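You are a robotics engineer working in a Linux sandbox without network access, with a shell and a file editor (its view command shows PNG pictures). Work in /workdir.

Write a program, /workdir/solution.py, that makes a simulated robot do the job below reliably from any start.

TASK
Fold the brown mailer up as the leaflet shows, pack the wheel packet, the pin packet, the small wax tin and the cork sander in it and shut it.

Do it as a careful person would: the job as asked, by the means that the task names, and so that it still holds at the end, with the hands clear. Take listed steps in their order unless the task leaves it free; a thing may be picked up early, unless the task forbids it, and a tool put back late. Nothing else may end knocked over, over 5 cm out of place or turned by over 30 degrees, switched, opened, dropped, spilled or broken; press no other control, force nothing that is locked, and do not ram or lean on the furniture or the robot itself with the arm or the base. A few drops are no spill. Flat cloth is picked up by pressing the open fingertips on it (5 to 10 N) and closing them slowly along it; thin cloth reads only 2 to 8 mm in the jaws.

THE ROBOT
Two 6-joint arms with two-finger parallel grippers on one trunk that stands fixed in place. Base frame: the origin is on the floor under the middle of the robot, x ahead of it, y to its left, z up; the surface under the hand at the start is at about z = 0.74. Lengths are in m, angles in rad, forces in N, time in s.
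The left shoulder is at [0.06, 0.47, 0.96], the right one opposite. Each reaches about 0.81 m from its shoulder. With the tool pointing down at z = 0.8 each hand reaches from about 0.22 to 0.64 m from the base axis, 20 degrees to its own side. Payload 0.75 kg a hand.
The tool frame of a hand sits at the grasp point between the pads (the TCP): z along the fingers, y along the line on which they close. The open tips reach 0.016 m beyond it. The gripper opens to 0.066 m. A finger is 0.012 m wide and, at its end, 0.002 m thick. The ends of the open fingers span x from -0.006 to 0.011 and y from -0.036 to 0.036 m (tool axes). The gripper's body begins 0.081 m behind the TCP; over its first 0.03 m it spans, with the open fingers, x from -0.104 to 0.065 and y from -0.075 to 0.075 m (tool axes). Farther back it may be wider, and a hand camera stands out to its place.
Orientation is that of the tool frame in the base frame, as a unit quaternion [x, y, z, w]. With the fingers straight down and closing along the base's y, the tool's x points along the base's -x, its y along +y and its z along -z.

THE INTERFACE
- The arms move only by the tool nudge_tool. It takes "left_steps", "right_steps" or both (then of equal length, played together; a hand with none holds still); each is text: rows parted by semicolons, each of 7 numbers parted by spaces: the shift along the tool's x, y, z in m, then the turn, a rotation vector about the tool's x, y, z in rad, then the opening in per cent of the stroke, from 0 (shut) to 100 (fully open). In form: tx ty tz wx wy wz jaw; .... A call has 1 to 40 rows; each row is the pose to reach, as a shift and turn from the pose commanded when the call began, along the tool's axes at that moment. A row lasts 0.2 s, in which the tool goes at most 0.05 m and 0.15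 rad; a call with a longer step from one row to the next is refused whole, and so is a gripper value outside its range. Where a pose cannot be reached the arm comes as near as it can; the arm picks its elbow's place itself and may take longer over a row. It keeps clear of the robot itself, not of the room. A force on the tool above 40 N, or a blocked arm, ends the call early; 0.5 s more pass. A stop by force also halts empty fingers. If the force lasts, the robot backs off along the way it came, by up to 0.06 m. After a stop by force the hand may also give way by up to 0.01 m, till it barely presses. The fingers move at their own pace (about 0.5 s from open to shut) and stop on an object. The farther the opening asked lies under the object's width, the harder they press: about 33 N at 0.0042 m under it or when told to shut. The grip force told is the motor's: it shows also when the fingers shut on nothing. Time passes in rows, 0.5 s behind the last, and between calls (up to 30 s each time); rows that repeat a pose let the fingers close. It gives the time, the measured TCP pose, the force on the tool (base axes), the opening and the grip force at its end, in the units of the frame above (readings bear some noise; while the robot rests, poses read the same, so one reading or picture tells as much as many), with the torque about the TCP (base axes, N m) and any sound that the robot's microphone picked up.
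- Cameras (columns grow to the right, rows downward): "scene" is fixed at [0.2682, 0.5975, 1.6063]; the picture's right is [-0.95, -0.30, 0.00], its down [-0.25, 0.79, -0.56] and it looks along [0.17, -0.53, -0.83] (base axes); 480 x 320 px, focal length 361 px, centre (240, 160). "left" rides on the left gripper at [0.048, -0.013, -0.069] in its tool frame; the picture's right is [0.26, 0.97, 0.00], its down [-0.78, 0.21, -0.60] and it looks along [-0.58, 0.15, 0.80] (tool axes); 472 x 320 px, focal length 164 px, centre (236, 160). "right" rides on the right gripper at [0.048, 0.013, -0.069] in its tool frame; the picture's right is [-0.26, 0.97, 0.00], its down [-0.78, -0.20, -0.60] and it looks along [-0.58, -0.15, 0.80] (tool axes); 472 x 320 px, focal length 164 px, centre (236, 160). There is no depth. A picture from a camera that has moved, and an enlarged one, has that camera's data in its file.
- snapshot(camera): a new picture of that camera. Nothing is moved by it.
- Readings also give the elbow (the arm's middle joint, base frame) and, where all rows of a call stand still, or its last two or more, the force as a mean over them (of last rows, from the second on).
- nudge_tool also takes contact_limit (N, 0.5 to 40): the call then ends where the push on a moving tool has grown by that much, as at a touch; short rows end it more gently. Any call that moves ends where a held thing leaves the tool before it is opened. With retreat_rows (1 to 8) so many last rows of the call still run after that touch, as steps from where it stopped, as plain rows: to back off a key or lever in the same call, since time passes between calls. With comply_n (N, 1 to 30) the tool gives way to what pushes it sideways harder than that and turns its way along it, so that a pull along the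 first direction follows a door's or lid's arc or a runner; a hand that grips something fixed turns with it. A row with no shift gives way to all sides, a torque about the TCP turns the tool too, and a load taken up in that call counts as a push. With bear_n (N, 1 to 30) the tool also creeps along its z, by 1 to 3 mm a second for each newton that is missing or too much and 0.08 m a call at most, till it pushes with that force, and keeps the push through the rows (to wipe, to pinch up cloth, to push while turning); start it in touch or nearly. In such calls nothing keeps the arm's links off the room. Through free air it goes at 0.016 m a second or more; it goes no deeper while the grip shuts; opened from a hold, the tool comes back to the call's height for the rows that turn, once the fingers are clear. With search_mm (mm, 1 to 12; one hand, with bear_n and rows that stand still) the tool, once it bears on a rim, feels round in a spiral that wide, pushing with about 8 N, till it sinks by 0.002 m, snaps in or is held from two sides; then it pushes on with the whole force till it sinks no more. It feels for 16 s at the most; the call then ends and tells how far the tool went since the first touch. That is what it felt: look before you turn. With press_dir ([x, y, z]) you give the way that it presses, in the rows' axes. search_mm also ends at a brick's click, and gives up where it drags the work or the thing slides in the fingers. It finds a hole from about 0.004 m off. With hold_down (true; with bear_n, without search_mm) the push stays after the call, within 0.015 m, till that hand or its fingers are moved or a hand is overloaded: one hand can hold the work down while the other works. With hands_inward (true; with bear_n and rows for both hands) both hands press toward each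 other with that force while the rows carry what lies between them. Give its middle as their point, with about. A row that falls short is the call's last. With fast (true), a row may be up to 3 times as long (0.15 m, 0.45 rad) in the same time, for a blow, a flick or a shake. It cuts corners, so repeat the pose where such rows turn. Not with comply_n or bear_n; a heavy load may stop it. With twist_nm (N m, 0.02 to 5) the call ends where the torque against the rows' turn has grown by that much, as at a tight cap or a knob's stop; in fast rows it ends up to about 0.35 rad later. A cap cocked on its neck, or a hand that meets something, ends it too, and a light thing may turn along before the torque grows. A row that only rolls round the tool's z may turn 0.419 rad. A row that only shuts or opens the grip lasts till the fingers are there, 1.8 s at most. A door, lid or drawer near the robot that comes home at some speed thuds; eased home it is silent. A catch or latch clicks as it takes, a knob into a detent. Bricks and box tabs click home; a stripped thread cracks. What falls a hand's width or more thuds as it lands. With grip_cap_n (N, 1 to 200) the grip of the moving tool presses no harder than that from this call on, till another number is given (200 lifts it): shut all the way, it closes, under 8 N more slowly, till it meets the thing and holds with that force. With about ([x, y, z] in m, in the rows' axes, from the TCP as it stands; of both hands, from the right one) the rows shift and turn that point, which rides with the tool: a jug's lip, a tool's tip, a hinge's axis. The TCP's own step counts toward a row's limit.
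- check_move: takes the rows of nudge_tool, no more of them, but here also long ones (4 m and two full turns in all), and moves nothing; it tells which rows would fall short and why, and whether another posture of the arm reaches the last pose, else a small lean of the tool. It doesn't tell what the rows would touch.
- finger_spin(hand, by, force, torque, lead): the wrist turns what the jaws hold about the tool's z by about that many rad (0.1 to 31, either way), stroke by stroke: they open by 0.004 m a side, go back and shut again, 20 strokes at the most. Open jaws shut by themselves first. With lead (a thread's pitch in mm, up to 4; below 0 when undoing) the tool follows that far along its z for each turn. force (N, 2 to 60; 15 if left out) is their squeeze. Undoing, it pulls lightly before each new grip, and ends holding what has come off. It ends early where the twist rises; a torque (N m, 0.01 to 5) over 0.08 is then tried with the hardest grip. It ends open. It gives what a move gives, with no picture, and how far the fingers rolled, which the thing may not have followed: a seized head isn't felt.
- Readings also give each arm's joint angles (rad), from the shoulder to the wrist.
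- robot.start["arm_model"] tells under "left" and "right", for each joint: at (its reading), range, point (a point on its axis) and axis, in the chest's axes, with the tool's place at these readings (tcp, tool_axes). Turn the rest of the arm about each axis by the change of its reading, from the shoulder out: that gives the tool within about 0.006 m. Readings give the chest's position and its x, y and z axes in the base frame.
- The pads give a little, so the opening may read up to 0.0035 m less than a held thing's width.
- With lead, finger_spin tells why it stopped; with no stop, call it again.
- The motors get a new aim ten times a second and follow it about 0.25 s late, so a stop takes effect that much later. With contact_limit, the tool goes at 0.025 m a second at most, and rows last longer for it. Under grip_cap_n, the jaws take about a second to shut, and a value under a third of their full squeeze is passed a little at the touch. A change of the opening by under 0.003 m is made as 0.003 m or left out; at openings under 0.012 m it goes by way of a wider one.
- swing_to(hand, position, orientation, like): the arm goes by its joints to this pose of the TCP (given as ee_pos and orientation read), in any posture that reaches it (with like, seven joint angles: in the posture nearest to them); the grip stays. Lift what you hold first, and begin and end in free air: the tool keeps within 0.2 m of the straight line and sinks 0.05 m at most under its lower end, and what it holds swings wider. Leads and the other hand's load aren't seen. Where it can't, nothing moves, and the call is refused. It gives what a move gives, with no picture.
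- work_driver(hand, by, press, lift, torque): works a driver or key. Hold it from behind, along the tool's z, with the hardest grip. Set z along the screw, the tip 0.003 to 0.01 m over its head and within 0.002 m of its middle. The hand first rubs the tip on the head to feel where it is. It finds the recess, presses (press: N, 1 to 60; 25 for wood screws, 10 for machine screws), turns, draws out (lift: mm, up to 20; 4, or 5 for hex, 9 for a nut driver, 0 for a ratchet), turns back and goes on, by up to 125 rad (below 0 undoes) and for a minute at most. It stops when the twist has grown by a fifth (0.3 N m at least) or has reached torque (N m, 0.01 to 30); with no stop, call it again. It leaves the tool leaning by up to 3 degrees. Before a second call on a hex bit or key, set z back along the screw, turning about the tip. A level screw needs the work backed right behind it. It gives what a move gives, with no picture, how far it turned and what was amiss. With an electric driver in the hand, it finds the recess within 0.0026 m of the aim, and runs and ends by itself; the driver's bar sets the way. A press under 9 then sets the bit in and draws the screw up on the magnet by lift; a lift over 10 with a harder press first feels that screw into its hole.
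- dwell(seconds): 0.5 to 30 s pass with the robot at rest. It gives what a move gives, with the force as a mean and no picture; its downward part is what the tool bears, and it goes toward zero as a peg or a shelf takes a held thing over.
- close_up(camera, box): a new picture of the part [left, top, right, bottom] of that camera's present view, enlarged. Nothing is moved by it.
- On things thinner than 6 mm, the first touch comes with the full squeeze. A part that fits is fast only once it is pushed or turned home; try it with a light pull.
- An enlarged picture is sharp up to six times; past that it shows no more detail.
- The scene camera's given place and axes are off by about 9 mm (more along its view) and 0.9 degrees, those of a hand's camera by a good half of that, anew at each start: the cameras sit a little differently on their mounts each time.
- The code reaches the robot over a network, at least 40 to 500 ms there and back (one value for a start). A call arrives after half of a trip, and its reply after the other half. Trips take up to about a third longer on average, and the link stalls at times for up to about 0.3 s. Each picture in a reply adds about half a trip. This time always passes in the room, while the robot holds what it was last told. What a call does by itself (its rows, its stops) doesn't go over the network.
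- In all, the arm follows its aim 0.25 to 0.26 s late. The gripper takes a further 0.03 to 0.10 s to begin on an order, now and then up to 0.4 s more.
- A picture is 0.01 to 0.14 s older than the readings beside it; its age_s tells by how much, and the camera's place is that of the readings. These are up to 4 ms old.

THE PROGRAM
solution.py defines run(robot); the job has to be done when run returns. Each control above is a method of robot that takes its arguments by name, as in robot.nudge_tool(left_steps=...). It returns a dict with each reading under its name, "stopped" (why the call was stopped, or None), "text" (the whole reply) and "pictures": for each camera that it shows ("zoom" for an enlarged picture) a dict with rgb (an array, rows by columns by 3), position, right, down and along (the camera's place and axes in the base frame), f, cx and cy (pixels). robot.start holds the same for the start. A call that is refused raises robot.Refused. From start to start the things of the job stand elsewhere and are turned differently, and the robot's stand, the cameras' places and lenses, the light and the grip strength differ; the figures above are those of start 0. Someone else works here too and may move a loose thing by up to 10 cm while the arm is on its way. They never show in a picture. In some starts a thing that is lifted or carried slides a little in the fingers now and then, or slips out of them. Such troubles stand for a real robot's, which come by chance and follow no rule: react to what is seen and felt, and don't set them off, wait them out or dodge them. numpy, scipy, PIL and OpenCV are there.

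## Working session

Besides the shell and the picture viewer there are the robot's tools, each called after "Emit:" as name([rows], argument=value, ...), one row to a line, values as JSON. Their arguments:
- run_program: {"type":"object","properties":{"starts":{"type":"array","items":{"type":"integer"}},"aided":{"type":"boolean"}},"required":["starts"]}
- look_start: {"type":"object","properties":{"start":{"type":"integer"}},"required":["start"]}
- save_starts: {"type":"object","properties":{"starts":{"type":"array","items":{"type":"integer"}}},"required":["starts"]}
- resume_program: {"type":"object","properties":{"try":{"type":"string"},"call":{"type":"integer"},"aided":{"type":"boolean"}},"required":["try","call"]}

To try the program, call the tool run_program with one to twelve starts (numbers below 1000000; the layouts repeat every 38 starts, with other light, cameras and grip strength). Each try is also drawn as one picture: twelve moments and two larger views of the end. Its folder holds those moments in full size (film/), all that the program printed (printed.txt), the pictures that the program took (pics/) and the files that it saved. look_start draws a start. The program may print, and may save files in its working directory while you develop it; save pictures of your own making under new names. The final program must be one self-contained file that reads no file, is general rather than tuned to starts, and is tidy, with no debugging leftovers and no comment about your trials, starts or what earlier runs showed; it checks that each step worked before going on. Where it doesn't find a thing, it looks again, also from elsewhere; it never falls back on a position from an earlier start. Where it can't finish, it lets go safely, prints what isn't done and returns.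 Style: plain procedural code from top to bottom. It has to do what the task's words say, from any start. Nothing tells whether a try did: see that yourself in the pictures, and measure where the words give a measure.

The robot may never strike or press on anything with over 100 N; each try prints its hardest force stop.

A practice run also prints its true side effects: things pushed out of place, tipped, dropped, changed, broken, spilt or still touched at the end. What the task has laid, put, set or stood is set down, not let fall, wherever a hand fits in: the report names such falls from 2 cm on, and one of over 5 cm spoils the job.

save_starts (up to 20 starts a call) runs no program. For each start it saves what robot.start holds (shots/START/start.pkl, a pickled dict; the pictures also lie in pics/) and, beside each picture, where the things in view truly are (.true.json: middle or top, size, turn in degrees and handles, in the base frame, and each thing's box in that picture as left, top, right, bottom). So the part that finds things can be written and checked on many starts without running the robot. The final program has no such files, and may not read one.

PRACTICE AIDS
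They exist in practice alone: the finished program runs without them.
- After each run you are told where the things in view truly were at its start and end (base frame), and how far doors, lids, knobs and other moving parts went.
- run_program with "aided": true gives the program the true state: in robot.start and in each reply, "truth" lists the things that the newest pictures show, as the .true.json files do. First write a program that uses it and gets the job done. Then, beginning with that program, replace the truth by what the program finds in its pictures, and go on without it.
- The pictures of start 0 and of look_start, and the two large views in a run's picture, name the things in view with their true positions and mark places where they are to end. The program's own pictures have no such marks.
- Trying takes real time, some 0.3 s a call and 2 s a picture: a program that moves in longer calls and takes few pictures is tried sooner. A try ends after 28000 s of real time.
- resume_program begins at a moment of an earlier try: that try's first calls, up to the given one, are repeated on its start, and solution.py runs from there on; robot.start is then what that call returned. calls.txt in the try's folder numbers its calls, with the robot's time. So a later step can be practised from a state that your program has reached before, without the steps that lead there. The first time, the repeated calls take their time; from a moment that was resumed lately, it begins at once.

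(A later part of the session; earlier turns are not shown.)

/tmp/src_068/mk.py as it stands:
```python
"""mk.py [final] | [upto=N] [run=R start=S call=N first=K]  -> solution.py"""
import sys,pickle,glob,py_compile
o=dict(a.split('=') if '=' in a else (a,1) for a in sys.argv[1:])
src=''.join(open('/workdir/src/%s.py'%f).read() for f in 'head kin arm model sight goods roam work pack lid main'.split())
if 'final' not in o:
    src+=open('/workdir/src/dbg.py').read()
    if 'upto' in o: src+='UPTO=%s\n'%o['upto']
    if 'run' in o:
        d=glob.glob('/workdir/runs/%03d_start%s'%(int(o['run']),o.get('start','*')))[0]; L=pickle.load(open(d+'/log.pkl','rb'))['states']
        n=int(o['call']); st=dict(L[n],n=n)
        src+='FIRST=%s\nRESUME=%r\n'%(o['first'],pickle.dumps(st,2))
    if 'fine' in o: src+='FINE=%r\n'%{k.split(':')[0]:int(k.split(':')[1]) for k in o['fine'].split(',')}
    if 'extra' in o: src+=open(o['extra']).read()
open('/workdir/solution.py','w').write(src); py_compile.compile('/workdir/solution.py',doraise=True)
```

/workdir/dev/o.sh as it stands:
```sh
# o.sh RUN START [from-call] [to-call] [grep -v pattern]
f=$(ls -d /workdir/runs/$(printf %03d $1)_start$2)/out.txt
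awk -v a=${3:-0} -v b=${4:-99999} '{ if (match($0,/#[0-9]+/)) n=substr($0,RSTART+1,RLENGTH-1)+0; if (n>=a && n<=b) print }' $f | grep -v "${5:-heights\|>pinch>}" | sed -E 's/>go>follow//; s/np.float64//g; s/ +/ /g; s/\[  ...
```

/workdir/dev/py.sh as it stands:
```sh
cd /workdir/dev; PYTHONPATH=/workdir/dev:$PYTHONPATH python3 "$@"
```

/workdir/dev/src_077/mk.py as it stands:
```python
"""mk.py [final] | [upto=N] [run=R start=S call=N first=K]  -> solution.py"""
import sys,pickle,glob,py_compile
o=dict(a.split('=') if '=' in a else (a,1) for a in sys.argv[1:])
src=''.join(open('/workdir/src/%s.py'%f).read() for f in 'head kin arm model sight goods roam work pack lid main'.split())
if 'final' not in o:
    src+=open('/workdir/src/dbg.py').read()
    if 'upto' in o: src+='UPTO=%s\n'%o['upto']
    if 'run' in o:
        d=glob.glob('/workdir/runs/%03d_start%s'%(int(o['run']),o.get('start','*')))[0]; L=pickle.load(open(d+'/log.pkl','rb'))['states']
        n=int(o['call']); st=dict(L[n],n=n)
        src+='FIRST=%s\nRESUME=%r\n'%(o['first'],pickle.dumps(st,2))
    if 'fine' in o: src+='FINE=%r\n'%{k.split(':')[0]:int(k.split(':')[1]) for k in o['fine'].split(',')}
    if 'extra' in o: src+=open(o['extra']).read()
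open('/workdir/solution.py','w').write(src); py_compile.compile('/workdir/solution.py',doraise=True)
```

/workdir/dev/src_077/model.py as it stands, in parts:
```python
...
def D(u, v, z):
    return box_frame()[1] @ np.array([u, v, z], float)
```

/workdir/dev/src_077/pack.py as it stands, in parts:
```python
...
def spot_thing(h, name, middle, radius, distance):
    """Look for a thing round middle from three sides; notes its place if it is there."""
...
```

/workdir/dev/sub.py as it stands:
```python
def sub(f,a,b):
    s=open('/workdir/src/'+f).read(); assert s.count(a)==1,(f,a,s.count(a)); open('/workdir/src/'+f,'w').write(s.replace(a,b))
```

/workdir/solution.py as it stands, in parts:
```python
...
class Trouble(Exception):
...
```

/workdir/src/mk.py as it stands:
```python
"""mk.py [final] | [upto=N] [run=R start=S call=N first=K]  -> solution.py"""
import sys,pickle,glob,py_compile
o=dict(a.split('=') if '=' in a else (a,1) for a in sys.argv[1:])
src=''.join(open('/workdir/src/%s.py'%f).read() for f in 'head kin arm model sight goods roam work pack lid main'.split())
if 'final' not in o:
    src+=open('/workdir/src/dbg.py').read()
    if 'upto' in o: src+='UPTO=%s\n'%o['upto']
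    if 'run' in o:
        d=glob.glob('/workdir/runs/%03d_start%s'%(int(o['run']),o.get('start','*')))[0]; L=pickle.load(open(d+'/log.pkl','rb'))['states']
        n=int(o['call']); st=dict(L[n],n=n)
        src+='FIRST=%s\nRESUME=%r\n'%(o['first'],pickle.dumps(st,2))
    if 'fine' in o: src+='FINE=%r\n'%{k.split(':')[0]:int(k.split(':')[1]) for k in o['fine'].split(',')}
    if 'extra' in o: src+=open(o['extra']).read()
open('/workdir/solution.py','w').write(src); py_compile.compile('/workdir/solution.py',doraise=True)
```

```bash
cd /workdir && for s in 36 9 26; do echo == $s; grep -A12 'roll_side>follow' runs/077_start$s/out.txt | grep -v 'grip l' | sed -E 's/>go>follow//; s/np.float64//g; s/ +/ /g; s/\[ /[/' | cut -c1-170; done; grep -h 'roll_side>follow' runs/07[01346]*/out.txt | sed -E 's/ +/ /g' | cut -c1-170
```

```text
== 36
 #390 roll_side>follow l [-78.4 43.2 35.6] F-1,2,0 g40.3 | box 7 6 -0 y-0 t0 earBL=90 topL=91 innerL=43 outerL=90 earFL=90 back=84 
 #391 squeeze_side>follow l [-81.9 42.8 30.8] F1,0,0 g24.5 | box 7 6 -0 y-0 t0 innerL=61 topL=94 row 3 (left): the held thing left the tool; 
 #393 squeeze_side>follow l [-83. 44.4 27.6] F0,-2,8 g26.0 | box 7 6 -0 y-0 t0 innerL=63 topL=96 
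 #395 squeeze_side>follow l [-89.4 45. 30.7] F1,-2,0 g11.2 | box 7 6 1 y-0 t0 innerL=109 topL=71 row 14 (left): the held thing left the tool; 
 #397 squeeze_side>follow l [-89.6 44.6 30.8] F3,-1,-1 g11.1 | box 7 6 1 y-0 t0 
 #399 squeeze_side>follow l [-89.3 45.2 29.8] F5,-5,5 g8.4 | box 7 6 2 y-0 t1 innerR=2 outerR=-3 
 #400 squeeze_side>press>follow l [-89.5 44.9 29.6] F-3,10,10 g8.4 | box 7 6 2 y-0 t1 
 #401 squeeze_side>press>bear>follow l [-90. 44.2 27.6] F0,3,11 g10.9 | box 7 6 -0 y-0 t0 innerL=100 topL=80 outerR=-0 heard: click, click
 #403 squeeze_side>away l [-87. 20.1 106.9] F-1,4,-2 g23.9 | box 7 6 1 y-0 t0 
 #405 look>gaze>travel l [-49.9 -146.6 201.1] F-3,3,0 g65.7 | box 7 6 1 y-0 t0 front=88 
--
 #543 roll_side>follow l [77.5 40.4 35. ] F0,5,3 g39.5 | box -7 -4 -0 y-0 t0 earBR=89 innerR=36 topR=98 outerR=89 earFR=90 
 #544 squeeze_side>follow l [82.7 40. 31.9] F0,0,0 g24.6 | box -7 -4 -0 y-0 t0 innerR=56 row 3 (left): the held thing left the tool; 
 #546 squeeze_side>follow l [83.8 40.2 28.7] F4,6,8 g24.6 | box -7 -5 -0 y-0 t0 innerR=66 topR=94 
 #548 squeeze_side>follow l [90.2 40.9 31.3] F-3,-9,-4 g10.6 | box -7 -3 2 y-0 t1 innerR=111 topR=69 
 #550 squeeze_side>follow l [90.1 40.3 28.9] F-1,8,3 g8.4 | box -7 -4 -0 y-1 t0 innerR=114 topR=66 
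 #551 squeeze_side>press>follow l [90. 40.2 28.6] F-1,3,12 g8.4 | box -7 -4 -0 y-1 t0 
 #552 squeeze_side>press>bear>follow l [90.9 38.9 26.6] F1,-4,14 g10.8 | box -7 -4 -0 y-1 t0 innerR=103 topR=78 
 #553 squeeze_side>press>follow l [90.9 39. 26.4] F0,-6,16 g10.9 | box -7 -4 -0 y-1 t0 
 #554 squeeze_side>press>bear>follow l [90.2 39. 24.6] F-2,7,19 g8.5 | box -7 -4 -0 y-1 t0 innerR=101 topR=80 heard: click, click
 #556 squeeze_side>away l [92.6 16. 112.6] F0,1,-2 g23.7 | box -7 -4 -0 y-1 t0 
== 9
 #418 roll_side>follow l [-78.4 43.8 35.7] F0,1,0 g39.8 | box 1 -2 1 y-0 t0 earBL=90 innerL=46 topL=91 outerL=90 earFL=90 back=84 
 #419 squeeze_side>follow l [-83.5 44. 28.1] F0,-2,2 g27.0 | box 1 -2 1 y-0 t0 innerL=61 topL=98 back=86 row 6 (left): the held thing left the tool; 
 #421 squeeze_side>follow l [-83.6 44.3 27.9] F0,-2,8 g27.1 | box 1 -2 -0 y-0 t0 
 #423 squeeze_side>follow l [-90.3 45.4 31.2] F2,0,-1 g10.6 | box 1 -2 1 y-0 t0 innerL=110 topL=70 
 #425 squeeze_side>follow l [-90. 44.9 30. ] F2,-1,5 g8.6 | box 1 -2 2 y-0 t1 innerR=2 outerR=-4 
 #426 squeeze_side>press>follow l [-90.1 44.2 29.9] F-1,8,14 g8.6 | box 1 -2 2 y-0 t1 
 #427 squeeze_side>press>bear>follow l [-90.8 44.4 27.9] F0,-1,11 g10.7 | box 1 -2 -0 y-0 t0 innerL=100 topL=81 outerR=-0 heard: click, click
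 #429 squeeze_side>away l [-86.9 20.3 107.9] F-1,4,-3 g23.8 | box 1 -2 1 y-0 t0 
 #431 look>gaze>travel l [-50.5 -148.2 202.1] F-3,2,-1 g65.8 | box 1 -2 1 y-0 t0 front=88 
#436 LOOK ok (791, 7) 0.412 0.308 -123.6 | box -1 -1 1 y-0 t0 topL=90(81)
--
 #569 roll_side>follow l [77.9 40.2 36.4] F1,7,4 g39.8 | box 1 2 -0 y0 t0 earBR=89 innerR=36 topR=98 outerR=89 earFR=89 
 #570 squeeze_side>follow l [82.7 40.7 29.5] F1,6,7 g26.8 | box -0 1 -0 y0 t0 innerR=59 
 #572 squeeze_side>follow l [89.8 42.4 34.6] F-4,-4,-3 g10.6 | box 0 3 2 y0 t1 innerR=111 topR=69 
 #574 squeeze_side>follow l [89.6 41. 31.6] F0,10,7 g8.6 | box 0 3 -0 y0 t0 
 #575 squeeze_side>press>follow l [90.1 41.3 30.9] F-1,-11,19 g8.8 | box 0 3 -0 y0 t0 innerR=104 topR=76 
 #576 squeeze_side>press>bear>follow l [90.3 40.1 28.8] F0,-1,16 g10.4 | box 1 2 -0 y0 t0 innerR=100 topR=80 heard: click, click
 #578 squeeze_side>away l [87.4 18.3 110.3] F0,1,-2 g24.4 | box 1 2 -0 y0 t0 
 #580 look>gaze>travel l [58. -87.9 241.5] F0,-1,-1 g66.0 | box 1 2 -0 y0 t0 back=89 
#585 LOOK ok (744, 27) 0.388 0.236 -285.9 | box 0 2 -0 y-0 t0 topL=90(95)
 #594 press_tabs>land l [87.6 -31.9 62.3] F-1,-5,12 g0.0 | box 0 2 -0 y-0 t0 topR=83 innerR=97 
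== 26
 #461 roll_side>follow l [-77.8 43.1 35.5] F-1,1,0 g39.9 | box -2 -1 -0 y-0 t0 earBL=90 innerL=37 topL=96 outerL=90 earFL=90 
 #462 squeeze_side>follow l [-83.7 43. 28.5] F0,-1,1 g27.1 | box -2 -1 -0 y-0 t0 innerL=60 topL=98 row 6 (left): the held thing left the tool; 
 #464 squeeze_side>follow l [-83.5 42.9 28.3] F-1,-1,8 g27.1 | box -2 -1 -0 y-0 t0 
 #466 squeeze_side>follow l [-90.8 45.4 32.3] F4,-1,0 g10.9 | box -2 1 1 y-0 t0 innerL=110 topL=70 
 #468 squeeze_side>follow l [-90.9 45.8 31.3] F3,-5,7 g8.6 | box -3 1 1 y-0 t1 outerR=-3 
 #469 squeeze_side>press>follow l [-91.2 44.2 30.8] F0,7,13 g8.6 | box -2 0 2 y-0 t1 
 #470 squeeze_side>press>bear>follow l [-91.7 43.7 28.3] F0,1,12 g11.2 | box -2 0 -0 y-0 t0 innerL=100 topL=81 outerR=-0 heard: click, click
 #472 squeeze_side>away l [-88.4 18.8 106.6] F-1,4,-4 g24.1 | box -2 0 1 y-0 t0 
#479 LOOK ok (719, 5) 0.416 0.310 -123.6 | box -1 1 1 y-0 t0 topL=90(81)
 #488 press_tabs>press>follow l [-89.5 -28.7 60.9] F0,3,14 g0.0 | box -1 1 -0 y-0 t0 topL=88 innerL=93 
--
 #618 roll_side>follow l [76.8 40.1 34.3] F0,5,4 g40.3 | box 0 0 -0 y-0 t0 earBR=89 innerR=36 topR=98 outerR=88 earFR=89 
 #619 squeeze_side>follow l [83.1 40. 28.7] F2,7,8 g25.7 | box -1 -0 -0 y-0 t0 innerR=62 
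 #621 squeeze_side>follow l [88.3 41.3 32.9] F-5,-6,-3 g10.2 | box -1 -0 2 y1 t1 innerR=110 outerR=90 topR=70 
 #623 squeeze_side>follow l [87.8 41.3 29.9] F0,8,6 g8.6 | box -1 -0 -0 y1 t0 
 #624 squeeze_side>press>follow l [87.9 41.2 29.7] F-2,0,14 g8.6 | box -1 -0 -0 y1 t0 
 #625 squeeze_side>press>bear>follow l [88.6 40. 27.1] F-1,-3,14 g10.6 | box -1 -0 -0 y1 t0 innerR=101 topR=80 heard: click, click
 #627 squeeze_side>away l [86.9 20.1 110.1] F0,0,-3 g24.4 | box -1 -0 -0 y1 t0 
#634 LOOK ok (640, 23) 0.389 0.233 -283.2 | box 2 -1 1 y0 t0 topL=90(95) innerL=90(84)
 #644 press_tabs>press>follow l [88.6 -29.8 60.6] F0,-3,14 g0.0 | box 2 -1 -0 y-1 t0 topR=88 innerR=92 
 #645 press_tabs>press>bear>follow l [88.5 -29.9 60.5] F1,2,13 g0.0 | box 2 -1 -0 y-1 t0 
 #375 roll_side>follow l [-167.2 27.2 82.8] F-7,5,-2 g11.8 | box -4 0 1 y-0 t1 innerL=2 topL=2 outerL=52 
 #376 roll_side>follow l [-123.3 31.1 103.6] F-6,4,-2 g11.8 | box -4 0 3 y-0 t1 topL=4 outerL=75 earBL=87 earFL=87 
 #377 roll_side>follow l [-93.2 35.8 93.9] F-6,4,-1 g40.6 | box -4 0 5 y-0 t3 innerL=10 topL=12 earBL=90 outerL=90 outerR=3 earFL=90 
 #378 roll_side>follow l [-83.4 39.8 72.6] F-6,5,-2 g64.8 | box -4 0 1 y-0 t0 topL=43 outerR=0 
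 #379 roll_side>follow l [-77. 41.9 60.2] F-4,3,-1 g64.9 | box -4 0 1 y-0 t0 topL=65 back=85 
 #380 roll_side>follow l [-77.5 44.2 46.8] F-3,3,0 g59.3 | box -4 0 1 y-0 t0 topL=89 innerL=14 
 #381 roll_side>follow l [-78.9 43.8 37.3] F-1,3,0 g40.2 | box -5 -1 1 y-0 t0 innerL=40 topL=93 
 #382 roll_side>follow l [-85.4 43.9 29.2] F-2,3,2 g25.9 | box -4 -1 1 y-0 t0 innerL=64 topL=95 
 #383 roll_side>follow l [-86. 43.8 28.7] F-1,0,6 g26.2 | box -4 -1 1 y-0 t0 
 #385 roll_side>follow l [-87. 43.7 30.4] F2,-1,-1 g22.3 | box -4 -1 1 y-0 t0 innerL=77 topL=86 
 #386 roll_side>follow l [-89.3 43.8 32.5] F1,-2,-1 g17.8 | box -4 -1 1 y-0 t1 earBL=93 innerL=95 topL=74 earFL=93 
 #387 roll_side>follow l [-92.6 44.4 33.1] F0,-2,-3 g11.5 | box -5 -1 1 y-0 t1 earBL=90 innerL=110 topL=69 earFL=90 
 #388 roll_side>follow l [-92.9 43.3 33. ] F0,0,-1 g10.3 | box -5 -2 1 y-0 t1 topL=70 
 #390 roll_side>follow l [-93.2 44.2 31.2] F0,-5,4 g9.1 | box -5 -2 1 y-0 t0 
 #391 roll_side>follow l [-93.2 44.5 30.9] F1,-6,6 g8.4 | box -5 -2 1 y-0 t0 
 #392 roll_side>follow l [-93.3 44.6 31.4] F0,-4,6 g8.6 | box -5 -2 2 y-0 t1 innerR=2 innerL=112 topL=68 outerR=-4 
 #393 roll_side>follow l [-93.3 44.6 31.3] F1,-5,6 g9.1 | box -4 -1 4 y-0 t2 innerR=4 topR=2 outerR=-8 
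 #394 roll_side>follow l [-93.4 43.3 31.4] F-4,4,-5 g8.6 | box -5 -2 2 y-0 t1 innerR=1 innerL=110 topL=70 outerR=-3 
 #395 roll_side>follow l [-93.3 43.2 31.8] F-3,4,-5 g8.5 | box -5 -2 1 y-0 t0 innerL=108 topL=72 topR=-0 outerR=0 
 #430 roll_side>follow l [-117.1 28.1 34.1] F-17,3,0 g64.9 | box -1 2 1 y-1 t0 
 #431 roll_side>follow l [-116.3 33.4 33.6] F-18,3,0 g65.0 | box 1 5 1 y-2 t0 
 #432 roll_side>follow l [-112.3 40.5 33.3] F-21,3,3 g60.6 | box 2 10 1 y-3 t0 
 #433 roll_side>follow l [-113. 44. 36.5] F-22,2,4 g60.2 | box 4 13 -0 y-4 t0 
 #434 roll_side>follow l [-113.9 47.9 41.9] F-20,1,7 g56.4 | box 5 15 1 y-5 t0 
 #435 roll_side>follow l [-115.6 48.2 50.6] F-19,0,8 g51.8 | box 5 15 1 y-5 t0 
 #436 roll_side>follow l [-109.5 49.2 59.5] F-20,4,7 g37.4 | box 6 16 -0 y-5 t0 
 #437 roll_side>follow l [-102.3 55.9 62.1] F0,0,3 g25.2 | box 6 21 -0 y-7 t0 stopped in row 5 (left hand): the force on the tool passed its limit at 46 N (the readings a
 #477 roll_side>follow l [-117.3 27.9 37.6] F-19,4,1 g64.9 | box -1 1 1 y-1 t0 
 #478 roll_side>follow l [-116.4 32.4 37.2] F-18,3,1 g65.0 | box -0 4 1 y-2 t0 
 #479 roll_side>follow l [-115.6 37.6 38.5] F-22,3,4 g64.8 | box 1 8 1 y-3 t0 
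 #480 roll_side>follow l [-111.9 43.5 44. ] F-19,0,9 g61.4 | box 2 10 1 y-4 t0 
 #481 roll_side>follow l [-112. 45.6 48.8] F-17,-1,11 g58.4 | box 3 12 1 y-4 t0 
 #482 roll_side>follow l [-81.7 42.8 28.9] F-4,3,-4 g52.6 | box 3 12 1 y-4 t0 
 #483 roll_side>follow l [-79.6 43. 35.8] F-2,3,-4 g39.4 | box 3 12 1 y-4 t0 
 #484 roll_side>follow l [-82.3 40.4 24.2] F0,0,2 g25.4 | box 3 12 1 y-4 t0 
 #485 roll_side>follow l [-83.8 42.1 24. ] F-1,1,1 g25.4 | box 2 12 1 y-4 t0 
 #487 roll_side>follow l [-87.2 44.8 30.9] F0,0,-3 g19.4 | box 2 12 1 y-4 t0 
 #488 roll_side>follow l [-87.7 42.7 28.7] F3,-2,-3 g17.2 | box 2 12 1 y-4 t0 innerL=91 
 #489 roll_side>follow l [-86.4 43.6 29.7] F4,0,-2 g12.0 | box 1 12 1 y-5 t1 
 #490 roll_side>follow l [-86.1 44.5 32. ] F5,-2,-2 g10.8 | box 0 13 3 y-5 t1 
 #492 roll_side>follow l [-86.8 44.1 28.3] F4,-3,3 g9.4 | box -0 13 1 y-5 t0 
 #493 roll_side>follow l [-87.1 43.7 27.7] F4,-1,3 g8.9 | box -1 13 1 y-4 t0 
 #494 roll_side>follow l [-87.3 43.7 27.6] F4,-2,3 g9.0 | box -0 12 3 y-4 t1 topR=1 outerR=-5 
 #495 roll_side>follow l [-87.3 43.6 27.5] F4,-2,2 g9.4 | box 0 13 4 y-4 t2 innerR=4 outerR=-8 
 #496 roll_side>follow l [-87.4 42.8 29.7] F-1,4,-4 g9.1 | box -0 12 3 y-4 t0 innerR=2 outerR=-3 
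 #497 roll_side>follow l [-87.5 42.6 29.1] F-1,2,-5 g9.0 | box -0 12 2 y-4 t0 outerR=-1 
 #557 roll_side>follow l [-117.8 29.6 34.7] F-19,2,0 g64.8 | box -1 3 1 y-1 t1 
 #558 roll_side>follow l [-116.4 35.3 35.3] F-19,3,2 g64.9 | box -0 6 2 y-2 t1 
 #559 roll_side>follow l [-110.7 42.5 34.5] F-21,4,3 g60.6 | box 4 11 -0 y-4 t0 
 #560 roll_side>follow l [-111.8 44.7 36.9] F-21,0,7 g60.6 | box 5 13 -0 y-5 t0 
 #561 roll_side>follow l [-112.7 48.3 42.5] F-19,0,9 g57.2 | box 6 15 1 y-5 t0 
 #562 roll_side>follow l [-114.7 48.5 50.4] F-21,0,8 g52.1 | box 6 16 -0 y-6 t0 
 #563 roll_side>follow l [-109.9 48.8 59.7] F-20,3,7 g39.6 | box 6 16 -0 y-6 t0 
 #564 roll_side>follow l [-102.1 54.2 62.1] F0,0,2 g25.4 | box 6 19 -0 y-7 t0 stopped in row 5 (left hand): the force on the tool passed its limit at 44 N (the readings a
 #603 roll_side>follow l [-116.5 29.1 37.3] F-19,5,2 g64.9 | box -1 2 2 y-1 t1 
 #604 roll_side>follow l [-114.7 34.1 37.3] F-19,5,1 g64.9 | box 0 5 2 y-3 t1 
 #605 roll_side>follow l [-110.8 40. 35.1] F-21,5,2 g64.9 | box 5 9 -0 y-4 t0 outerR=0 
 #606 roll_side>follow l [-110.9 44.4 38.1] F-20,3,5 g64.9 | box 7 12 -0 y-5 t0 
 #607 roll_side>follow l [-111.7 46.3 43.3] F-19,1,7 g61.2 | box 8 14 -0 y-6 t0 
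 #608 roll_side>follow l [-110.7 47.5 52.7] F-17,0,10 g52.7 | box 8 15 -0 y-6 t0 
 #609 roll_side>follow l [-104.5 48.1 60.8] F-14,-3,15 g37.7 | box 8 15 -0 y-6 t0 
 #610 roll_side>follow l [-99.8 56.4 64. ] F0,0,3 g25.4 | box 8 20 -0 y-8 t0 stopped in row 5 (left hand): the force on the tool passed its limit at 48 N (the readings ar
 #531 roll_side>follow l [76.7 40.4 35.8] F0,7,4 g39.6 | box 2 -0 -0 y-0 t0 earBR=89 innerR=34 topR=98 outerR=89 earFR=89 
 #489 roll_side>follow l [-77.7 44.8 38.4] F-1,1,1 g39.6 | box -2 -0 -0 y0 t0 earBL=90 innerL=38 topL=91 outerL=90 earFL=90 
 #637 roll_side>follow l [77.3 40.7 34.9] F0,5,4 g37.6 | box 2 -1 -0 y-0 t0 earBR=89 innerR=35 topR=98 outerR=89 earFR=90 
 #521 roll_side>follow l [-80.5 45.7 39. ] F0,3,0 g40.0 | box 3 7 -0 y-0 t0 earBL=90 topL=96 innerL=33 outerL=90 earFL=90 back=85 
 #544 roll_side>follow l [-74.2 45.3 35.2] F2,3,0 g51.1 | box 6 8 6 y-1 t3 earBL=87 innerL=112 outerL=76 topL=2 earFL=104 outerR=3 
 #607 roll_side>follow l [-90.3 58. 61.8] F-3,3,14 g40.0 | box 7 17 -0 y-3 t0 innerL=58 topL=58 earBL=100 outerL=65 
 #628 roll_side>follow l [-75.4 47.4 38.9] F0,2,0 g53.3 | box 6 8 -0 y-1 t0 earBL=111 innerL=118 outerL=79 topL=-0 earFL=89 back=90 
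 #649 roll_side>follow l [-89.2 52.4 56.3] F-3,0,12 g40.7 | box 7 7 1 y-1 t0 earBL=84 innerL=58 topL=64 outerL=44 
 #671 roll_side>follow l [-74. 44.3 36.2] F2,4,0 g50.8 | box 8 7 6 y-1 t3 earBL=113 innerL=115 outerL=76 topL=2 earFL=88 outerR=3 back=90 
 #730 roll_side>follow l [-87.7 54.7 56.6] F-5,2,10 g40.3 | box 6 13 1 y-2 t0 innerL=64 topL=59 outerL=40 
 #752 roll_side>follow l [-76. 46. 37.3] F0,2,0 g51.0 | box 7 8 6 y-1 t4 earBL=119 innerL=114 outerL=73 topL=3 earFL=88 outerR=4 back=90 
 #773 roll_side>follow l [-89.9 53.6 55.3] F-4,0,15 g40.7 | box 8 10 1 y-2 t0 earBL=83 innerL=57 topL=65 outerL=41 
 #795 roll_side>follow l [-79.7 44.6 37.6] F-1,2,1 g51.0 | box 9 6 8 y-0 t5 earBL=121 outerL=67 innerL=110 topL=8 earFL=87 outerR=5 
 #867 roll_side>follow l [-92.3 57.1 61.3] F-7,2,15 g40.7 | box 8 18 -0 y-3 t0 topL=54 earBL=104 outerL=62 
 #888 roll_side>follow l [-79.6 41.8 33.8] F-3,4,0 g52.5 | box 8 7 4 y-0 t2 earBL=87 innerL=109 outerL=71 topL=8 earFL=88 outerR=1 
 #909 roll_side>follow l [-88.8 52.1 53.3] F-6,4,11 g40.0 | box 8 12 1 y-2 t0 earBL=82 innerL=60 outerL=31 topL=66 earFL=82 
 #930 roll_side>follow l [-89.3 49.5 50. ] F-5,0,6 g40.7 | box 11 17 1 y-3 t0 innerL=36 outerL=27 topL=90 earFL=82 
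 #952 roll_side>follow l [-89.3 47.8 50.1] F-5,2,4 g40.5 | box 9 13 -0 y-3 t0 earBL=84 topR=-0 innerL=37 earFL=87 topL=91 outerR=-0 
 #1019 roll_side>follow l [-79.7 43.4 37.4] F-2,1,0 g39.6 | box 8 15 1 y-4 t0 earBL=94 innerL=62 earFL=94 outerL=15 topL=90 
 #1041 roll_side>follow l [-80.1 42.2 37.1] F-2,4,-2 g39.9 | box 6 8 1 y-0 t0 earBL=91 innerL=69 outerL=13 earFL=91 topL=85 back=87 
 #1066 roll_side>follow l [-83.3 45.2 39.4] F-5,3,0 g50.8 | box 7 11 11 y-1 t6 earBL=160 outerL=62 innerL=108 topL=12 outerR=5 earFL=168 
 #422 roll_side>follow l [-78.5 44. 38.4] F0,1,1 g40.0 | box -1 -1 -0 y0 t0 earBL=90 innerL=55 topL=79 outerL=90 earFL=90 
 #443 roll_side>follow l [-74.6 42.1 32.8] F0,3,0 g49.4 | box 0 1 5 y-0 t3 earBL=87 outerL=77 innerL=116 topL=-2 earFL=103 outerR=3 
 #464 roll_side>follow l [-90.8 56.1 59.8] F-5,0,19 g40.0 | box -1 10 1 y-3 t0 innerL=65 earBL=80 outerL=38 topL=57 earFL=86 
 #486 roll_side>follow l [-77.3 45.3 39. ] F0,2,3 g50.3 | box 3 -1 8 y-0 t4 earBL=128 outerL=68 innerL=114 topL=4 earFL=87 outerR=4 
 #548 roll_side>follow l [-90.5 50.3 52.9] F-5,0,7 g40.4 | box 7 6 1 y-2 t0 outerL=25 topL=60 earFL=81 
 #570 roll_side>follow l [-81.6 46.3 41.7] F-1,2,-3 g39.8 | box 3 -1 1 y-0 t0 earBL=87 innerL=100 outerL=17 earFL=87 topL=51 
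 #595 roll_side>follow l [-80.2 43. 38.9] F-2,3,-3 g39.4 | box -0 -1 1 y0 t0 earBL=85 innerL=104 earFL=86 topL=51 
 #622 roll_side>follow l [-80.7 42.6 37.7] F-3,2,-3 g40.0 | box 0 -2 1 y0 t0 earBL=86 innerL=105 earFL=86 topL=52 back=88 
 #644 roll_side>follow l [-78.8 43.4 35.6] F-2,2,-4 g39.6 | box -0 -1 1 y0 t0 earBL=85 innerL=108 outerL=12 earFL=85 topL=50 
 #668 roll_side>follow l [-79.4 45.8 38.1] F-2,2,-2 g39.7 | box 1 -2 1 y0 t0 earBL=85 innerL=107 outerL=14 earFL=85 topL=50 back=88 
 #725 roll_side>follow l [-79.4 40.7 35.3] F-3,2,-3 g39.6 | box 1 -2 1 y0 t0 earBL=84 innerL=109 outerL=11 earFL=84 topL=50 back=88 
 #874 roll_side>follow l [-79. 45.5 38.6] F-1,2,0 g39.4 | box -0 -2 1 y-0 t0 earBL=90 innerL=107 earFL=89 topL=49 
 #896 roll_side>follow l [-77.8 43.5 36.3] F-1,2,-1 g39.6 | box 3 -0 1 y0 t0 earBL=87 innerL=109 outerL=15 earFL=87 topL=49 
 #921 roll_side>follow l [-78.1 41.3 34.4] F-1,1,0 g39.6 | box -0 -1 1 y0 t0 earBL=86 innerL=110 earFL=87 topL=51 
 #946 roll_side>follow l [-80.1 44.3 34.9] F-2,2,-3 g39.7 | box 1 -1 1 y0 t0 earBL=85 innerL=109 outerL=12 earFL=86 topL=50 back=88 
 #968 roll_side>follow l [-79.2 44.4 37.3] F-3,2,-3 g39.7 | box 3 -1 1 y-0 t0 earBL=86 innerL=107 outerL=14 earFL=86 topL=49 back=88 
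 #990 roll_side>follow l [-79.3 45.2 38.1] F-1,2,-3 g40.1 | box 3 -1 1 y-0 t0 earBL=85 innerL=108 earFL=86 topL=48 
```

```bash
cd /workdir && python3 src/mk.py run=77 start=7 call=403 first=5 upto=6 fine=roll_side:2 && cat >> solution.py <<'E'
def squeeze_side(su): raise SystemExit
_att=attempt
def attempt(step,*a):
    try: return _att(step,*a)
    except SystemExit: raise Trouble('stop')
def run(robot,_r=run):
    try: _r(robot)
    except Trouble: pass
def hold_down(*a): pass
E
```

```text
(no output)
```

Emit:
resume_program(try="077_start7", call=403, aided=true)

```text
start 7: the program ran to its end; ended at 806 s after 38 calls; force stops 0; side effects: post box right inner is still touched; post box left side is still touched; post box left roll is still touched; post box left inner is still touched; picture: runs/078_start7/film.png
truly, at the start (base frame, m): brown mailer middle [0.469, 0.289, 0.741], turned -88.0 degrees; wheel packet middle [0.523, -0.006, 0.765], turned -6.0 degrees; brown mailer inside top [0.473, 0.289, 0.743], turned -88.0 degrees; pin packet middle [0.521, -0.078, 0.765], turned 7.0 degrees; small wax tin middle [0.429, -0.006, 0.765], turned -90.0 degrees; cork sander middle [0.429, -0.078, 0.765], turned -12.0 degrees; brown mailer front wall middle [0.384, 0.286, 0.741], turned to 0.0 degrees (shut 90.0, open 0.0); brown mailer right front ear middle [0.39, 0.171, 0.741], turned to -0.0 degrees (shut 90.0, open 0.0); brown mailer left front ear middle [0.38, 0.4, 0.741], turned to -0.0 degrees (shut 90.0, open 0.0); brown mailer right outer wall middle [0.474, 0.167, 0.741], turned to -0.0 degrees (shut 90.0, open 0.0); brown mailer back wall middle [0.555, 0.293, 0.741], turned to -0.0 degrees (shut 90.0, open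 0.0); brown mailer left outer wall middle [0.464, 0.412, 0.741], turned to -0.0 degrees (shut 90.0, open 0.0); brown mailer right wall top middle [0.476, 0.134, 0.741], turned to 0.0 degrees (shut 90.0, open 0.0); brown mailer left wall top middle [0.463, 0.444, 0.741], turned to 0.0 degrees (shut 90.0, open 0.0); brown mailer right back ear middle [0.558, 0.178, 0.741], turned to 0.0 degrees (shut 90.0, open 0.0); goods board middle [0.475, -0.04, 0.748], turned -90.0 degrees
truly, at the end (base frame, m): brown mailer middle [0.407, 0.306, 0.742], turned -123.0 degrees; wheel packet middle [0.523, -0.006, 0.765], turned -6.0 degrees; brown mailer inside top [0.41, 0.304, 0.743], turned -123.0 degrees; pin packet middle [0.521, -0.078, 0.765], turned 7.0 degrees; small wax tin middle [0.429, -0.006, 0.765], turned -90.0 degrees; cork sander middle [0.429, -0.078, 0.765], turned -12.0 degrees; brown mailer left back ear middle [0.486, 0.364, 0.772], turned to 87.2 degrees (shut 90.0, open 0.0); brown mailer right inner wall middle [0.305, 0.15, 0.741], turned to 0.7 degrees (shut 90.0, open 0.0); brown mailer left outer wall middle [0.462, 0.39, 0.77], turned to 76.8 degrees (shut 90.0, open 0.0); brown mailer right wall top middle [0.322, 0.177, 0.742], turned to -0.7 degrees (shut 90.0, open 0.0); brown mailer left inner wall middle [0.451, 0.374, 0.814], turned to 79.4 degrees (shut 90.0, open 0.0); brown mailer left wall top middle [0.466, 0.396, 0.802], turned to 5.5 degrees (shut 90.0, open 0.0); brown mailer left front ear middle [0.429, 0.401, 0.771], turned to 87.6 degrees (shut 90.0, open 0.0); brown mailer right outer wall middle [0.34, 0.204, 0.742], turned to -0.1 degrees (shut 90.0, open 0.0); brown mailer left lid wing middle [0.52, 0.356, 0.855], turned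 to 0.2 degrees (shut 90.0, open 0.0); brown mailer back wall middle [0.457, 0.274, 0.771], turned to 84.2 degrees (shut 90.0, open 0.0)
truly, parts that move: brown mailer front wall turns from 90 (shut) to 0 (open) degrees: 0 at the start, -0.6 to 156.6 on the way, 89.7 at the end; brown mailer right front ear turns from 90 (shut) to 0 (open) degrees: -0 at the start, -58.3 to 0.6 on the way, -28.2 at the end; brown mailer left front ear turns from 90 (shut) to 0 (open) degrees: -0 at the start, -57.2 to 147.6 on the way, 87.6 at the end; brown mailer right outer wall turns from 90 (shut) to 0 (open) degrees: -0 at the start, -2.6 to 1.7 on the way, -0.1 at the end; brown mailer back wall turns from 90 (shut) to 0 (open) degrees: -0 at the start, -0.1 to 154.3 on the way, 84.2 at the end; brown mailer left outer wall turns from 90 (shut) to 0 (open) degrees: -0 at the start, -0.1 to 82 on the way, 76.8 at the end; brown mailer right wall top turns from 90 (shut) to 0 (open) degrees: 0 at the start, -0.7 to 1.2 on the way, -0.7 at the end; brown mailer left wall top turns from 90 (shut) to 0 (open) degrees: 0 at the start, -0.3 to 18.7 on the way, 5.5 at the end
```

```bash
cd /workdir && W=170 dev/o.sh 78 7 411 500
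```

```text
 #412 set_upright>bend>lead>follow l [-91.6 29. 43.7] F0,0,4 g2.2 | box 5 1 1 y-1 t0 earBL=87 outerL=21 earFL=81 
 #413 set_upright>bend>lead>follow l [-91.3 30.8 45.4] F-1,0,0 g1.9 | box 5 -1 1 y0 t0 back=88 
 #414 set_upright>let_go>grip l [-91.7 30.9 45.7] F0,1,-2 g23.9 | box 5 -1 1 y0 t0 earBL=81 
 #415 set_upright>let_go>away l [-93. 2. 86.] F-2,3,-2 g23.9 | box 5 -1 1 y0 t0 
 #417 roll_side>approach l [-233.4 24.7 79.3] F0,0,0 g12.1 | box 5 -1 1 y0 t0 
 #418 roll_side>approach l [-232.8 24.2 49.7] F4,-4,1 g12.1 | box 5 -1 1 y0 t0 
 #419 roll_side>approach l [-219.3 25.1 50. ] F-8,5,-3 g12.1 | box 5 -1 1 y0 t0 
 #420 roll_side>approach l [-213.8 25.7 44.9] F-9,5,-3 g12.1 | box 5 -1 1 y0 t0 
 #421 roll_side>approach l [-212.4 25.9 46.6] F-14,5,0 g11.5 | box 5 -1 1 y0 t0 
 #422 roll_side>approach l [-205.7 24.8 39.8] F-13,2,8 g11.8 | box 5 -1 1 y0 t0 innerL=25 topL=18 outerL=-0 
 #423 roll_side>approach l [-204.8 24. 40.5] F-15,6,10 g11.8 | box 5 -2 1 y0 t0 innerL=31 topL=14 
 #424 roll_side>follow l [-188.5 23.3 54.4] F-9,4,0 g11.8 | box 5 -2 1 y0 t0 innerL=43 topL=19 outerL=2 
 #425 roll_side>follow l [-170.6 24.5 68.4] F-6,5,-3 g12.1 | box 5 -2 1 y0 t0 innerL=23 topL=8 outerL=26 
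 #426 roll_side>follow l [-155. 24.7 82.5] F-6,5,-2 g12.1 | box 5 -2 1 y0 t0 outerL=38 
 #427 roll_side>follow l [-140.6 24.9 93.2] F-6,2,-1 g13.6 | box 5 -2 1 y0 t0 innerL=20 outerL=50 earBL=83 
 #428 roll_side>follow l [-123.1 26. 103.5] F-9,1,1 g13.9 | box 5 -2 -0 y0 t0 innerL=10 topL=4 outerL=66 earBL=86 earFL=86 
 #429 roll_side>follow l [-108.7 30.3 104.5] F-8,1,2 g21.1 | box 5 -1 1 y0 t0 innerL=20 topL=9 
 #430 roll_side>follow l [-96.3 34.2 97.6] F-5,2,0 g35.0 | box 6 -0 1 y-1 t0 innerL=27 topL=12 outerL=71 
 #431 roll_side>follow l [-88.2 36.1 90.1] F-5,3,2 g48.0 | box 6 -0 1 y-1 t0 innerL=23 topL=10 earBL=88 outerL=79 earFL=88 
 #432 roll_side>follow l [-84.4 35.8 79.3] F-5,1,1 g56.7 | box 6 -0 1 y-1 t0 innerL=19 topL=6 outerL=81 
 #433 roll_side>follow l [-79.1 37.1 66.9] F-5,3,-3 g65.1 | box 6 -0 1 y-1 t0 
 #434 roll_side>follow l [-76.9 38.3 61.4] F-6,3,-3 g65.1 | box 6 -0 1 y-1 t0 back=84 
 #435 roll_side>follow l [-74.6 39. 56.4] F-5,4,-2 g65.1 | box 6 -0 1 y-1 t0 
 #436 roll_side>follow l [-73.2 40. 51.4] F-4,3,-1 g65.1 | box 6 -0 -0 y-1 t0 topL=10 innerL=28 
 #437 roll_side>follow l [-72. 40.1 45.6] F-3,4,-2 g64.8 | box 6 -0 -0 y-1 t0 topL=15 innerL=37 outerL=80 
 #438 roll_side>follow l [-72.5 39.8 39.9] F-3,4,-2 g59.8 | box 6 -0 -0 y-1 t0 topL=18 outerL=82 innerL=43 
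 #439 roll_side>follow l [-77.1 39.4 35.9] F-5,4,-2 g50.8 | box 5 -1 1 y0 t0 outerL=76 innerL=58 
 #440 roll_side>follow l [-80.3 39.1 32.8] F-5,6,0 g47.1 | box 5 -2 1 y0 t0 innerL=73 topL=9 
 #441 roll_side>follow l [-80.9 38.9 32.1] F-3,1,0 g46.2 | box 5 -2 1 y0 t0 innerL=79 topL=6 
```

```bash
cd /workdir && W=175 dev/o.sh 77 9 699 809 'MATCH.* 1[04] \|grip l\|grip r\|travel . \[[^|]*|[^a-z]*box[^a-z]*y[^a-z]*t0 $' | cut -c1-175; echo; W=175 dev/o.sh 77 36 817 908 'grip l\|grip r\|>go\|away'
```

```text
#699 MATCH small wax tin 3 120 0.83 [374. 378.6 757. ] 0 err [-1. -0.4 -4. ] 88
#699 MATCH small wax tin 3 120 0.61 [376. 378.6 773. ] 0 err [1. -0.4 12. ] 88
#699 STEP pack pin packet
#709 MATCH pin packet 3 200 0.27 [524. -44. 758.] 120 err [-2. 1. -16.] 6
#709 MATCH pin packet 3 200 0.25 [526. -48. 774.] 110 err [0. -3. 0.] -4
#719 MATCH pin packet 3 200 0.05 [496. -12. 774.] 0 err [-30. 33. 0.] 66
#729 MATCH pin packet 3 200 0.00 [598. -412. 758.] 170 err [ 72. -367. -16.] 56
#729 MATCH pin packet 3 200 0.02 [512. -100. 774.] 50 err [-14. -55. 0.] -64
#739 MATCH pin packet 3 200 0.00 [486. 512. 758.] 70 err [-40. 557. -16.] -44
#739 MATCH pin packet 3 200 0.00 [476. 508. 774.] 60 err [-50. 553. 0.] -54
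#749 MATCH pin packet 3 200 0.36 [520. -48. 758.] 100 err [-6. -3. -16.] -14
#749 MATCH pin packet 3 200 0.39 [526. -46. 774.] 110 err [0. -1. 0.] -4
#758 MATCH pin packet 3 120 0.49 [528. -45. 758.] 110 err [2. 0. -16.] -4
#758 MATCH pin packet 3 120 0.64 [526. -47. 774.] 110 err [0. -2. 0.] -4
#764 MATCH pin packet 1 30 0.65 [526. -46. 774.] 114 err [0. -1. 0.] 0
 #765 move_thing r [-340.7 -226.7 42.8] F-7,3,1 g65.6 | box 1 1 -0 y0 t0 
 #766 move_thing r [-333.5 -233.2 24.8] F-6,4,2 g65.6 | box 1 1 -0 y0 t0 
 #769 move_thing>follow r [-239.9 -21.5 52.7] F-11,0,0 g54.6 | box 1 1 -0 y0 t0 pin p=[-241. -19. 53.] y105 t1 
 #770 move_thing>follow r [-239.8 -23.5 9.1] F-9,0,4 g54.6 | box 1 1 -0 y0 t0 pin p=[-241. -21. 9.] y104 t0 
 #772 move_thing>away r [-262.1 11.1 78.8] F10,0,-1 g61.6 | box 1 1 -0 y0 t0 
#782 MATCH pin packet 3 120 0.70 [348. 100. 758.] 100 err [1. -1. 0.] -4
#782 MATCH pin packet 3 120 0.38 [344. 102. 774.] 100 err [-3. 1. 16.] -4
#785 MATCH pin packet 1 30 0.92 [349. 99. 758.] 104 err [2. -2. 0.] 0
 #786 move_thing l [-237. -31.4 26.2] F0,-2,1 g65.6 | box 1 1 -0 y0 t0 
 #787 move_thing l [-243.2 -22.6 8.9] F0,-1,1 g65.6 | box 1 1 -0 y0 t0 
 #790 move_thing>follow l [-25.2 -1. 82.3] F-2,-7,-2 g54.6 | box 1 1 -0 y0 t0 pin p=[-25. -1. 83.] y75 t1 
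 #791 move_thing>follow l [-28.2 27.4 12.5] F0,-2,1 g54.6 | box 1 1 -0 y0 t0 pin p=[-27. 27. 13.] y75 t1 
 #793 move_thing>away l [-27.4 -11.7 85. ] F0,0,-4 g61.6 | box 1 1 -0 y0 t0 
#799 LOOK ok (790, 12) 0.390 0.339 -285.4 | box 1 1 -0 y0 t0 
#809 MATCH pin packet 3 120 0.44 [357.1 317.1 758. ] 70 err [1.1 -1.9 -3. ] -5
#809 MATCH pin packet 3 120 0.27 [359.1 323.1 774. ] 80 err [3.1 4.1 13. ] 5
#809 STEP pack wheel packet

#817 MATCH wheel packet 3 120 0.75 [400.1 302.9 758. ] 70 err [-2.9 7.9 -3. ] -3
#817 MATCH wheel packet 3 120 0.42 [400.1 304.9 774. ] 70 err [-2.9 9.9 13. ] -3
#817 MATCH wheel packet 3 10 0.92 [400.1 301.9 761. ] 73 err [-2.9 6.9 0. ] 0
#817 STEP pack cork sander
#827 MATCH cork sander 3 200 0.49 [332. -276. 758.] 170 err [ 3. 2. -16.] 2
#827 MATCH cork sander 3 200 0.57 [330. -270. 774.] 170 err [1. 8. 0.] 2
#827 MATCH cork sander 3 10 0.65 [331. -271. 774.] 167 err [2. 7. 0.] -1
#827 MATCH small wax tin 3 14 0.22 [336. -273. 774.] 0 err [ -46. -641. 13.] 15
#836 MATCH cork sander 3 120 0.46 [333. -271. 758.] 170 err [ 4. 7. -16.] 2
#836 MATCH cork sander 3 120 0.59 [329. -273. 774.] 170 err [0. 5. 0.] 2
#836 MATCH cork sander 3 10 0.68 [330. -273. 774.] 168 err [1. 5. 0.] 0
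#836 MATCH small wax tin 3 14 0.27 [321. -273. 774.] 0 err [ -61. -641. 13.] 15
#843 MATCH cork sander 1 30 0.65 [332. -274. 774.] 168 err [3. 4. 0.] 0
#857 MATCH cork sander 3 120 0.46 [382. -237. 758.] 160 err [ 8. 8. -16.] -3
#857 MATCH cork sander 3 120 0.57 [374. -241. 774.] 160 err [-0. 4. 0.] -3
#857 MATCH cork sander 3 10 0.67 [374. -241. 774.] 164 err [-0. 4. 0.] 2
#857 MATCH small wax tin 3 14 0.27 [369. -242. 774.] 0 err [ -13. -610. 13.] 15
#863 MATCH cork sander 1 30 0.63 [376. -241. 774.] 164 err [2. 4. 0.] 2
 #868 move_thing>follow r [-251.7 13.9 49.7] F-10,0,0 g25.1 | box -5 -5 -0 y0 t0 cork =[-255. 12. 50.] y44 t1 
 #869 move_thing>follow r [-248.3 13.9 9.4] F0,0,5 g25.1 | box -5 -5 -0 y0 t0 cork =[-252. 12. 9.] y44 t1 
#882 MATCH cork sander 3 120 0.73 [308. 104. 758.] 40 err [-1. 6. 0.] -4
#882 MATCH cork sander 3 120 0.35 [310. 108. 774.] 50 err [1. 10. 16.] 6
#882 MATCH cork sander 3 10 0.89 [308. 103. 758.] 44 err [-1. 5. 0.] 0
#882 MATCH small wax tin 3 14 0.37 [310. 111. 758.] 0 err [-72. -257. -3.] 15
#885 MATCH cork sander 1 30 0.88 [308. 104. 758.] 44 err [-1. 6. 0.] 0
 #890 move_thing>follow l [32.2 -17.8 83.2] F0,5,0 g47.2 | box -5 -5 -0 y0 t0 cork =[ 25. -24. 88.] y73 t1 
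 #891 move_thing>follow l [32.6 -15.9 12. ] F0,-3,2 g47.2 | box -5 -5 -0 y0 t0 cork =[ 27. -21. 17.] y74 t0 
#899 LOOK ok (846, 6) 0.391 0.336 -286.2 | box -5 -5 -0 y0 t0 
#908 MATCH cork sander 3 120 0.67 [414.1 361.7 758. ] 70 err [-3.9 6.7 -3. ] -4
#908 MATCH cork sander 3 120 0.41 [414.1 359.7 774. ] 80 err [-3.9 4.7 13. ] 6
#908 MATCH cork sander 3 10 0.80 [415.1 361.7 761. ] 74 err [-2.9 6.7 0. ] 0
#908 MATCH small wax tin 3 14 0.20 [406.1 348.7 761. ] 0 err [24.1 -19.3 0. ] 15
#908 STEP move_mailer 1 (0.39, 0.24, 75)
```

```bash
cd /workdir && cat dev/sub.py && cat > /tmp/e.py <<'E'
from sub import sub
sub('work',"(22, 0, 0, 15, 25, 42), (50, 2, 2","(11, 0, 0, 15, 25, 42), (50, 2, 2")
sub('work',"D(su * 0.035, 0, 0.015), 0.06)","D(su * 0.035, 0, 0.007), 0.06)")
sub('pack',"def spot_thing(h, name, middle, radius, distance):","def spot_thing(h, name, middle, radius, distance, least):")
sub('pack',"if score < 0.35 or rival","if score < least or rival")
sub('pack',"200, 0.32):","200, 0.32, 0.2):")
sub('pack',"place, 120, 0.23):","place, 120, 0.23, 0.35):")
E
dev/py.sh /tmp/e.py; python3 src/mock.py 36 2>&1 | tail -15; python3 src/mk.py
```

```text
def sub(f,a,b):
    s=open('/workdir/src/'+f).read(); assert s.count(a)==1,(f,a,s.count(a)); open('/workdir/src/'+f,'w').write(s.replace(a,b))
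   1 left finish_side>set_upright>approach>travel limit jump [0.4 0.1 0.9] [ 1.   1.   0.5 -0.3  2.1 -2.7]
   2 left finish_side>set_upright>approach>travel limit jump reach [0.4 0.1 0.9] [ 1.   1.1  0.4 -0.3  2.1 -1.1]
   3 left finish_side>set_upright>approach>go reach [0.3 0.1 0.8] [ 1.   1.   0.7 -0.2  2.  -1. ]
   9 left finish_side>set_upright>bend>lead limit [0.3 0.1 0.8] [ 1.1  1.4  0.4 -0.4  2.3 -0.9]
   11 left finish_side>set_upright>let_go>grip limit [0.3 0.1 0.8] [ 1.   1.2  0.6 -0.3  2.2 -0.9]
   12 left finish_side>set_upright>let_go>away>go reach [0.3 0.1 0.8] None
   13 left finish_side>roll_side>approach>travel limit reach [0.2 0.1 0.9] [ 1.4  0.3  1.7 -0.6  1.4 -0.2]
   36 left finish_side>roll_side><genexpr> limit [0.3 0.1 0.8] [ 1.1  1.2  0.7 -0.5  2.1 -0.8]
ok 36 38 calls 0 pics 56 s 0 cpu
Traceback (most recent call last):
  File "/tmp/e.py", line 2, in <module>
    sub('work',"(22, 0, 0, 15, 25, 42), (50, 2, 2","(11, 0, 0, 15, 25, 42), (50, 2, 2")
    ~~~^^^^^^^^^^^^^^^^^^^^^^^^^^^^^^^^^^^^^^^^^^^^^^^^^^^^^^^^^^^^^^^^^^^^^^^^^^^^^^^^
  File "/workdir/dev/sub.py", line 2, in sub
    s=open('/workdir/src/'+f).read(); assert s.count(a)==1,(f,a,s.count(a)); open('/workdir/src/'+f,'w').write(s.replace(a,b))
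      ~~~~^^^^^^^^^^^^^^^^^^^
FileNotFoundError: [Errno 2] No such file or directory: '/workdir/src/work'
```

```bash
cd /workdir && cat > dev/sub.py <<'E'
def sub(f,a,b):
    f='/workdir/src/'+f+('' if f.endswith('.py') else '.py')
    s=open(f).read(); assert s.count(a)==1,(f,a,s.count(a)); open(f,'w').write(s.replace(a,b))
E
dev/py.sh /tmp/e.py; python3 src/mk.py; python3 src/mock.py 36 2>&1 | tail -15; python3 src/mk.py
```

```text
   339 left fold_ears>approach>travel leaflet [0.6 0.5 0.8] [-0.2  1.   0.9  0.6  1.7  0.9]
   340 left fold_ears>approach>go leaflet [0.6 0.5 0.8] [-0.2  1.1  0.9  0.6  1.7  0.9]
   344 left fold_ears leaflet [0.5 0.4 0.8] [0.  0.5 2.2 1.4 0.5 0.8]
   405 left finish_side>roll_side>approach>go leaflet [0.6 0.5 0.8] [-0.3  1.1  0.9  0.7  1.7  2.2]
   602 left finish_side>squeeze_side>press>bear table [0.4 0.3 0.8] [0.3 1.  1.3 0.1 1.8 0. ]
   1117 left crease_flap>lead otherarm [0.5 0.2 0.9] [ 0.9  0.6  2.2 -2.2  1.5  1.3]
   1118 left crease_flap>grip otherarm [0.5 0.2 0.9] [ 0.9  0.6  2.2 -2.2  1.5  1.3]
   1119 left crease_flap otherarm [0.4 0.2 0.9] [ 0.8  0.2  2.1 -1.3  0.7  0.3]
   The mailer is folded, packed and shut.
ok 36 1159 calls 174 pics 2003 s 18 cpu
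```

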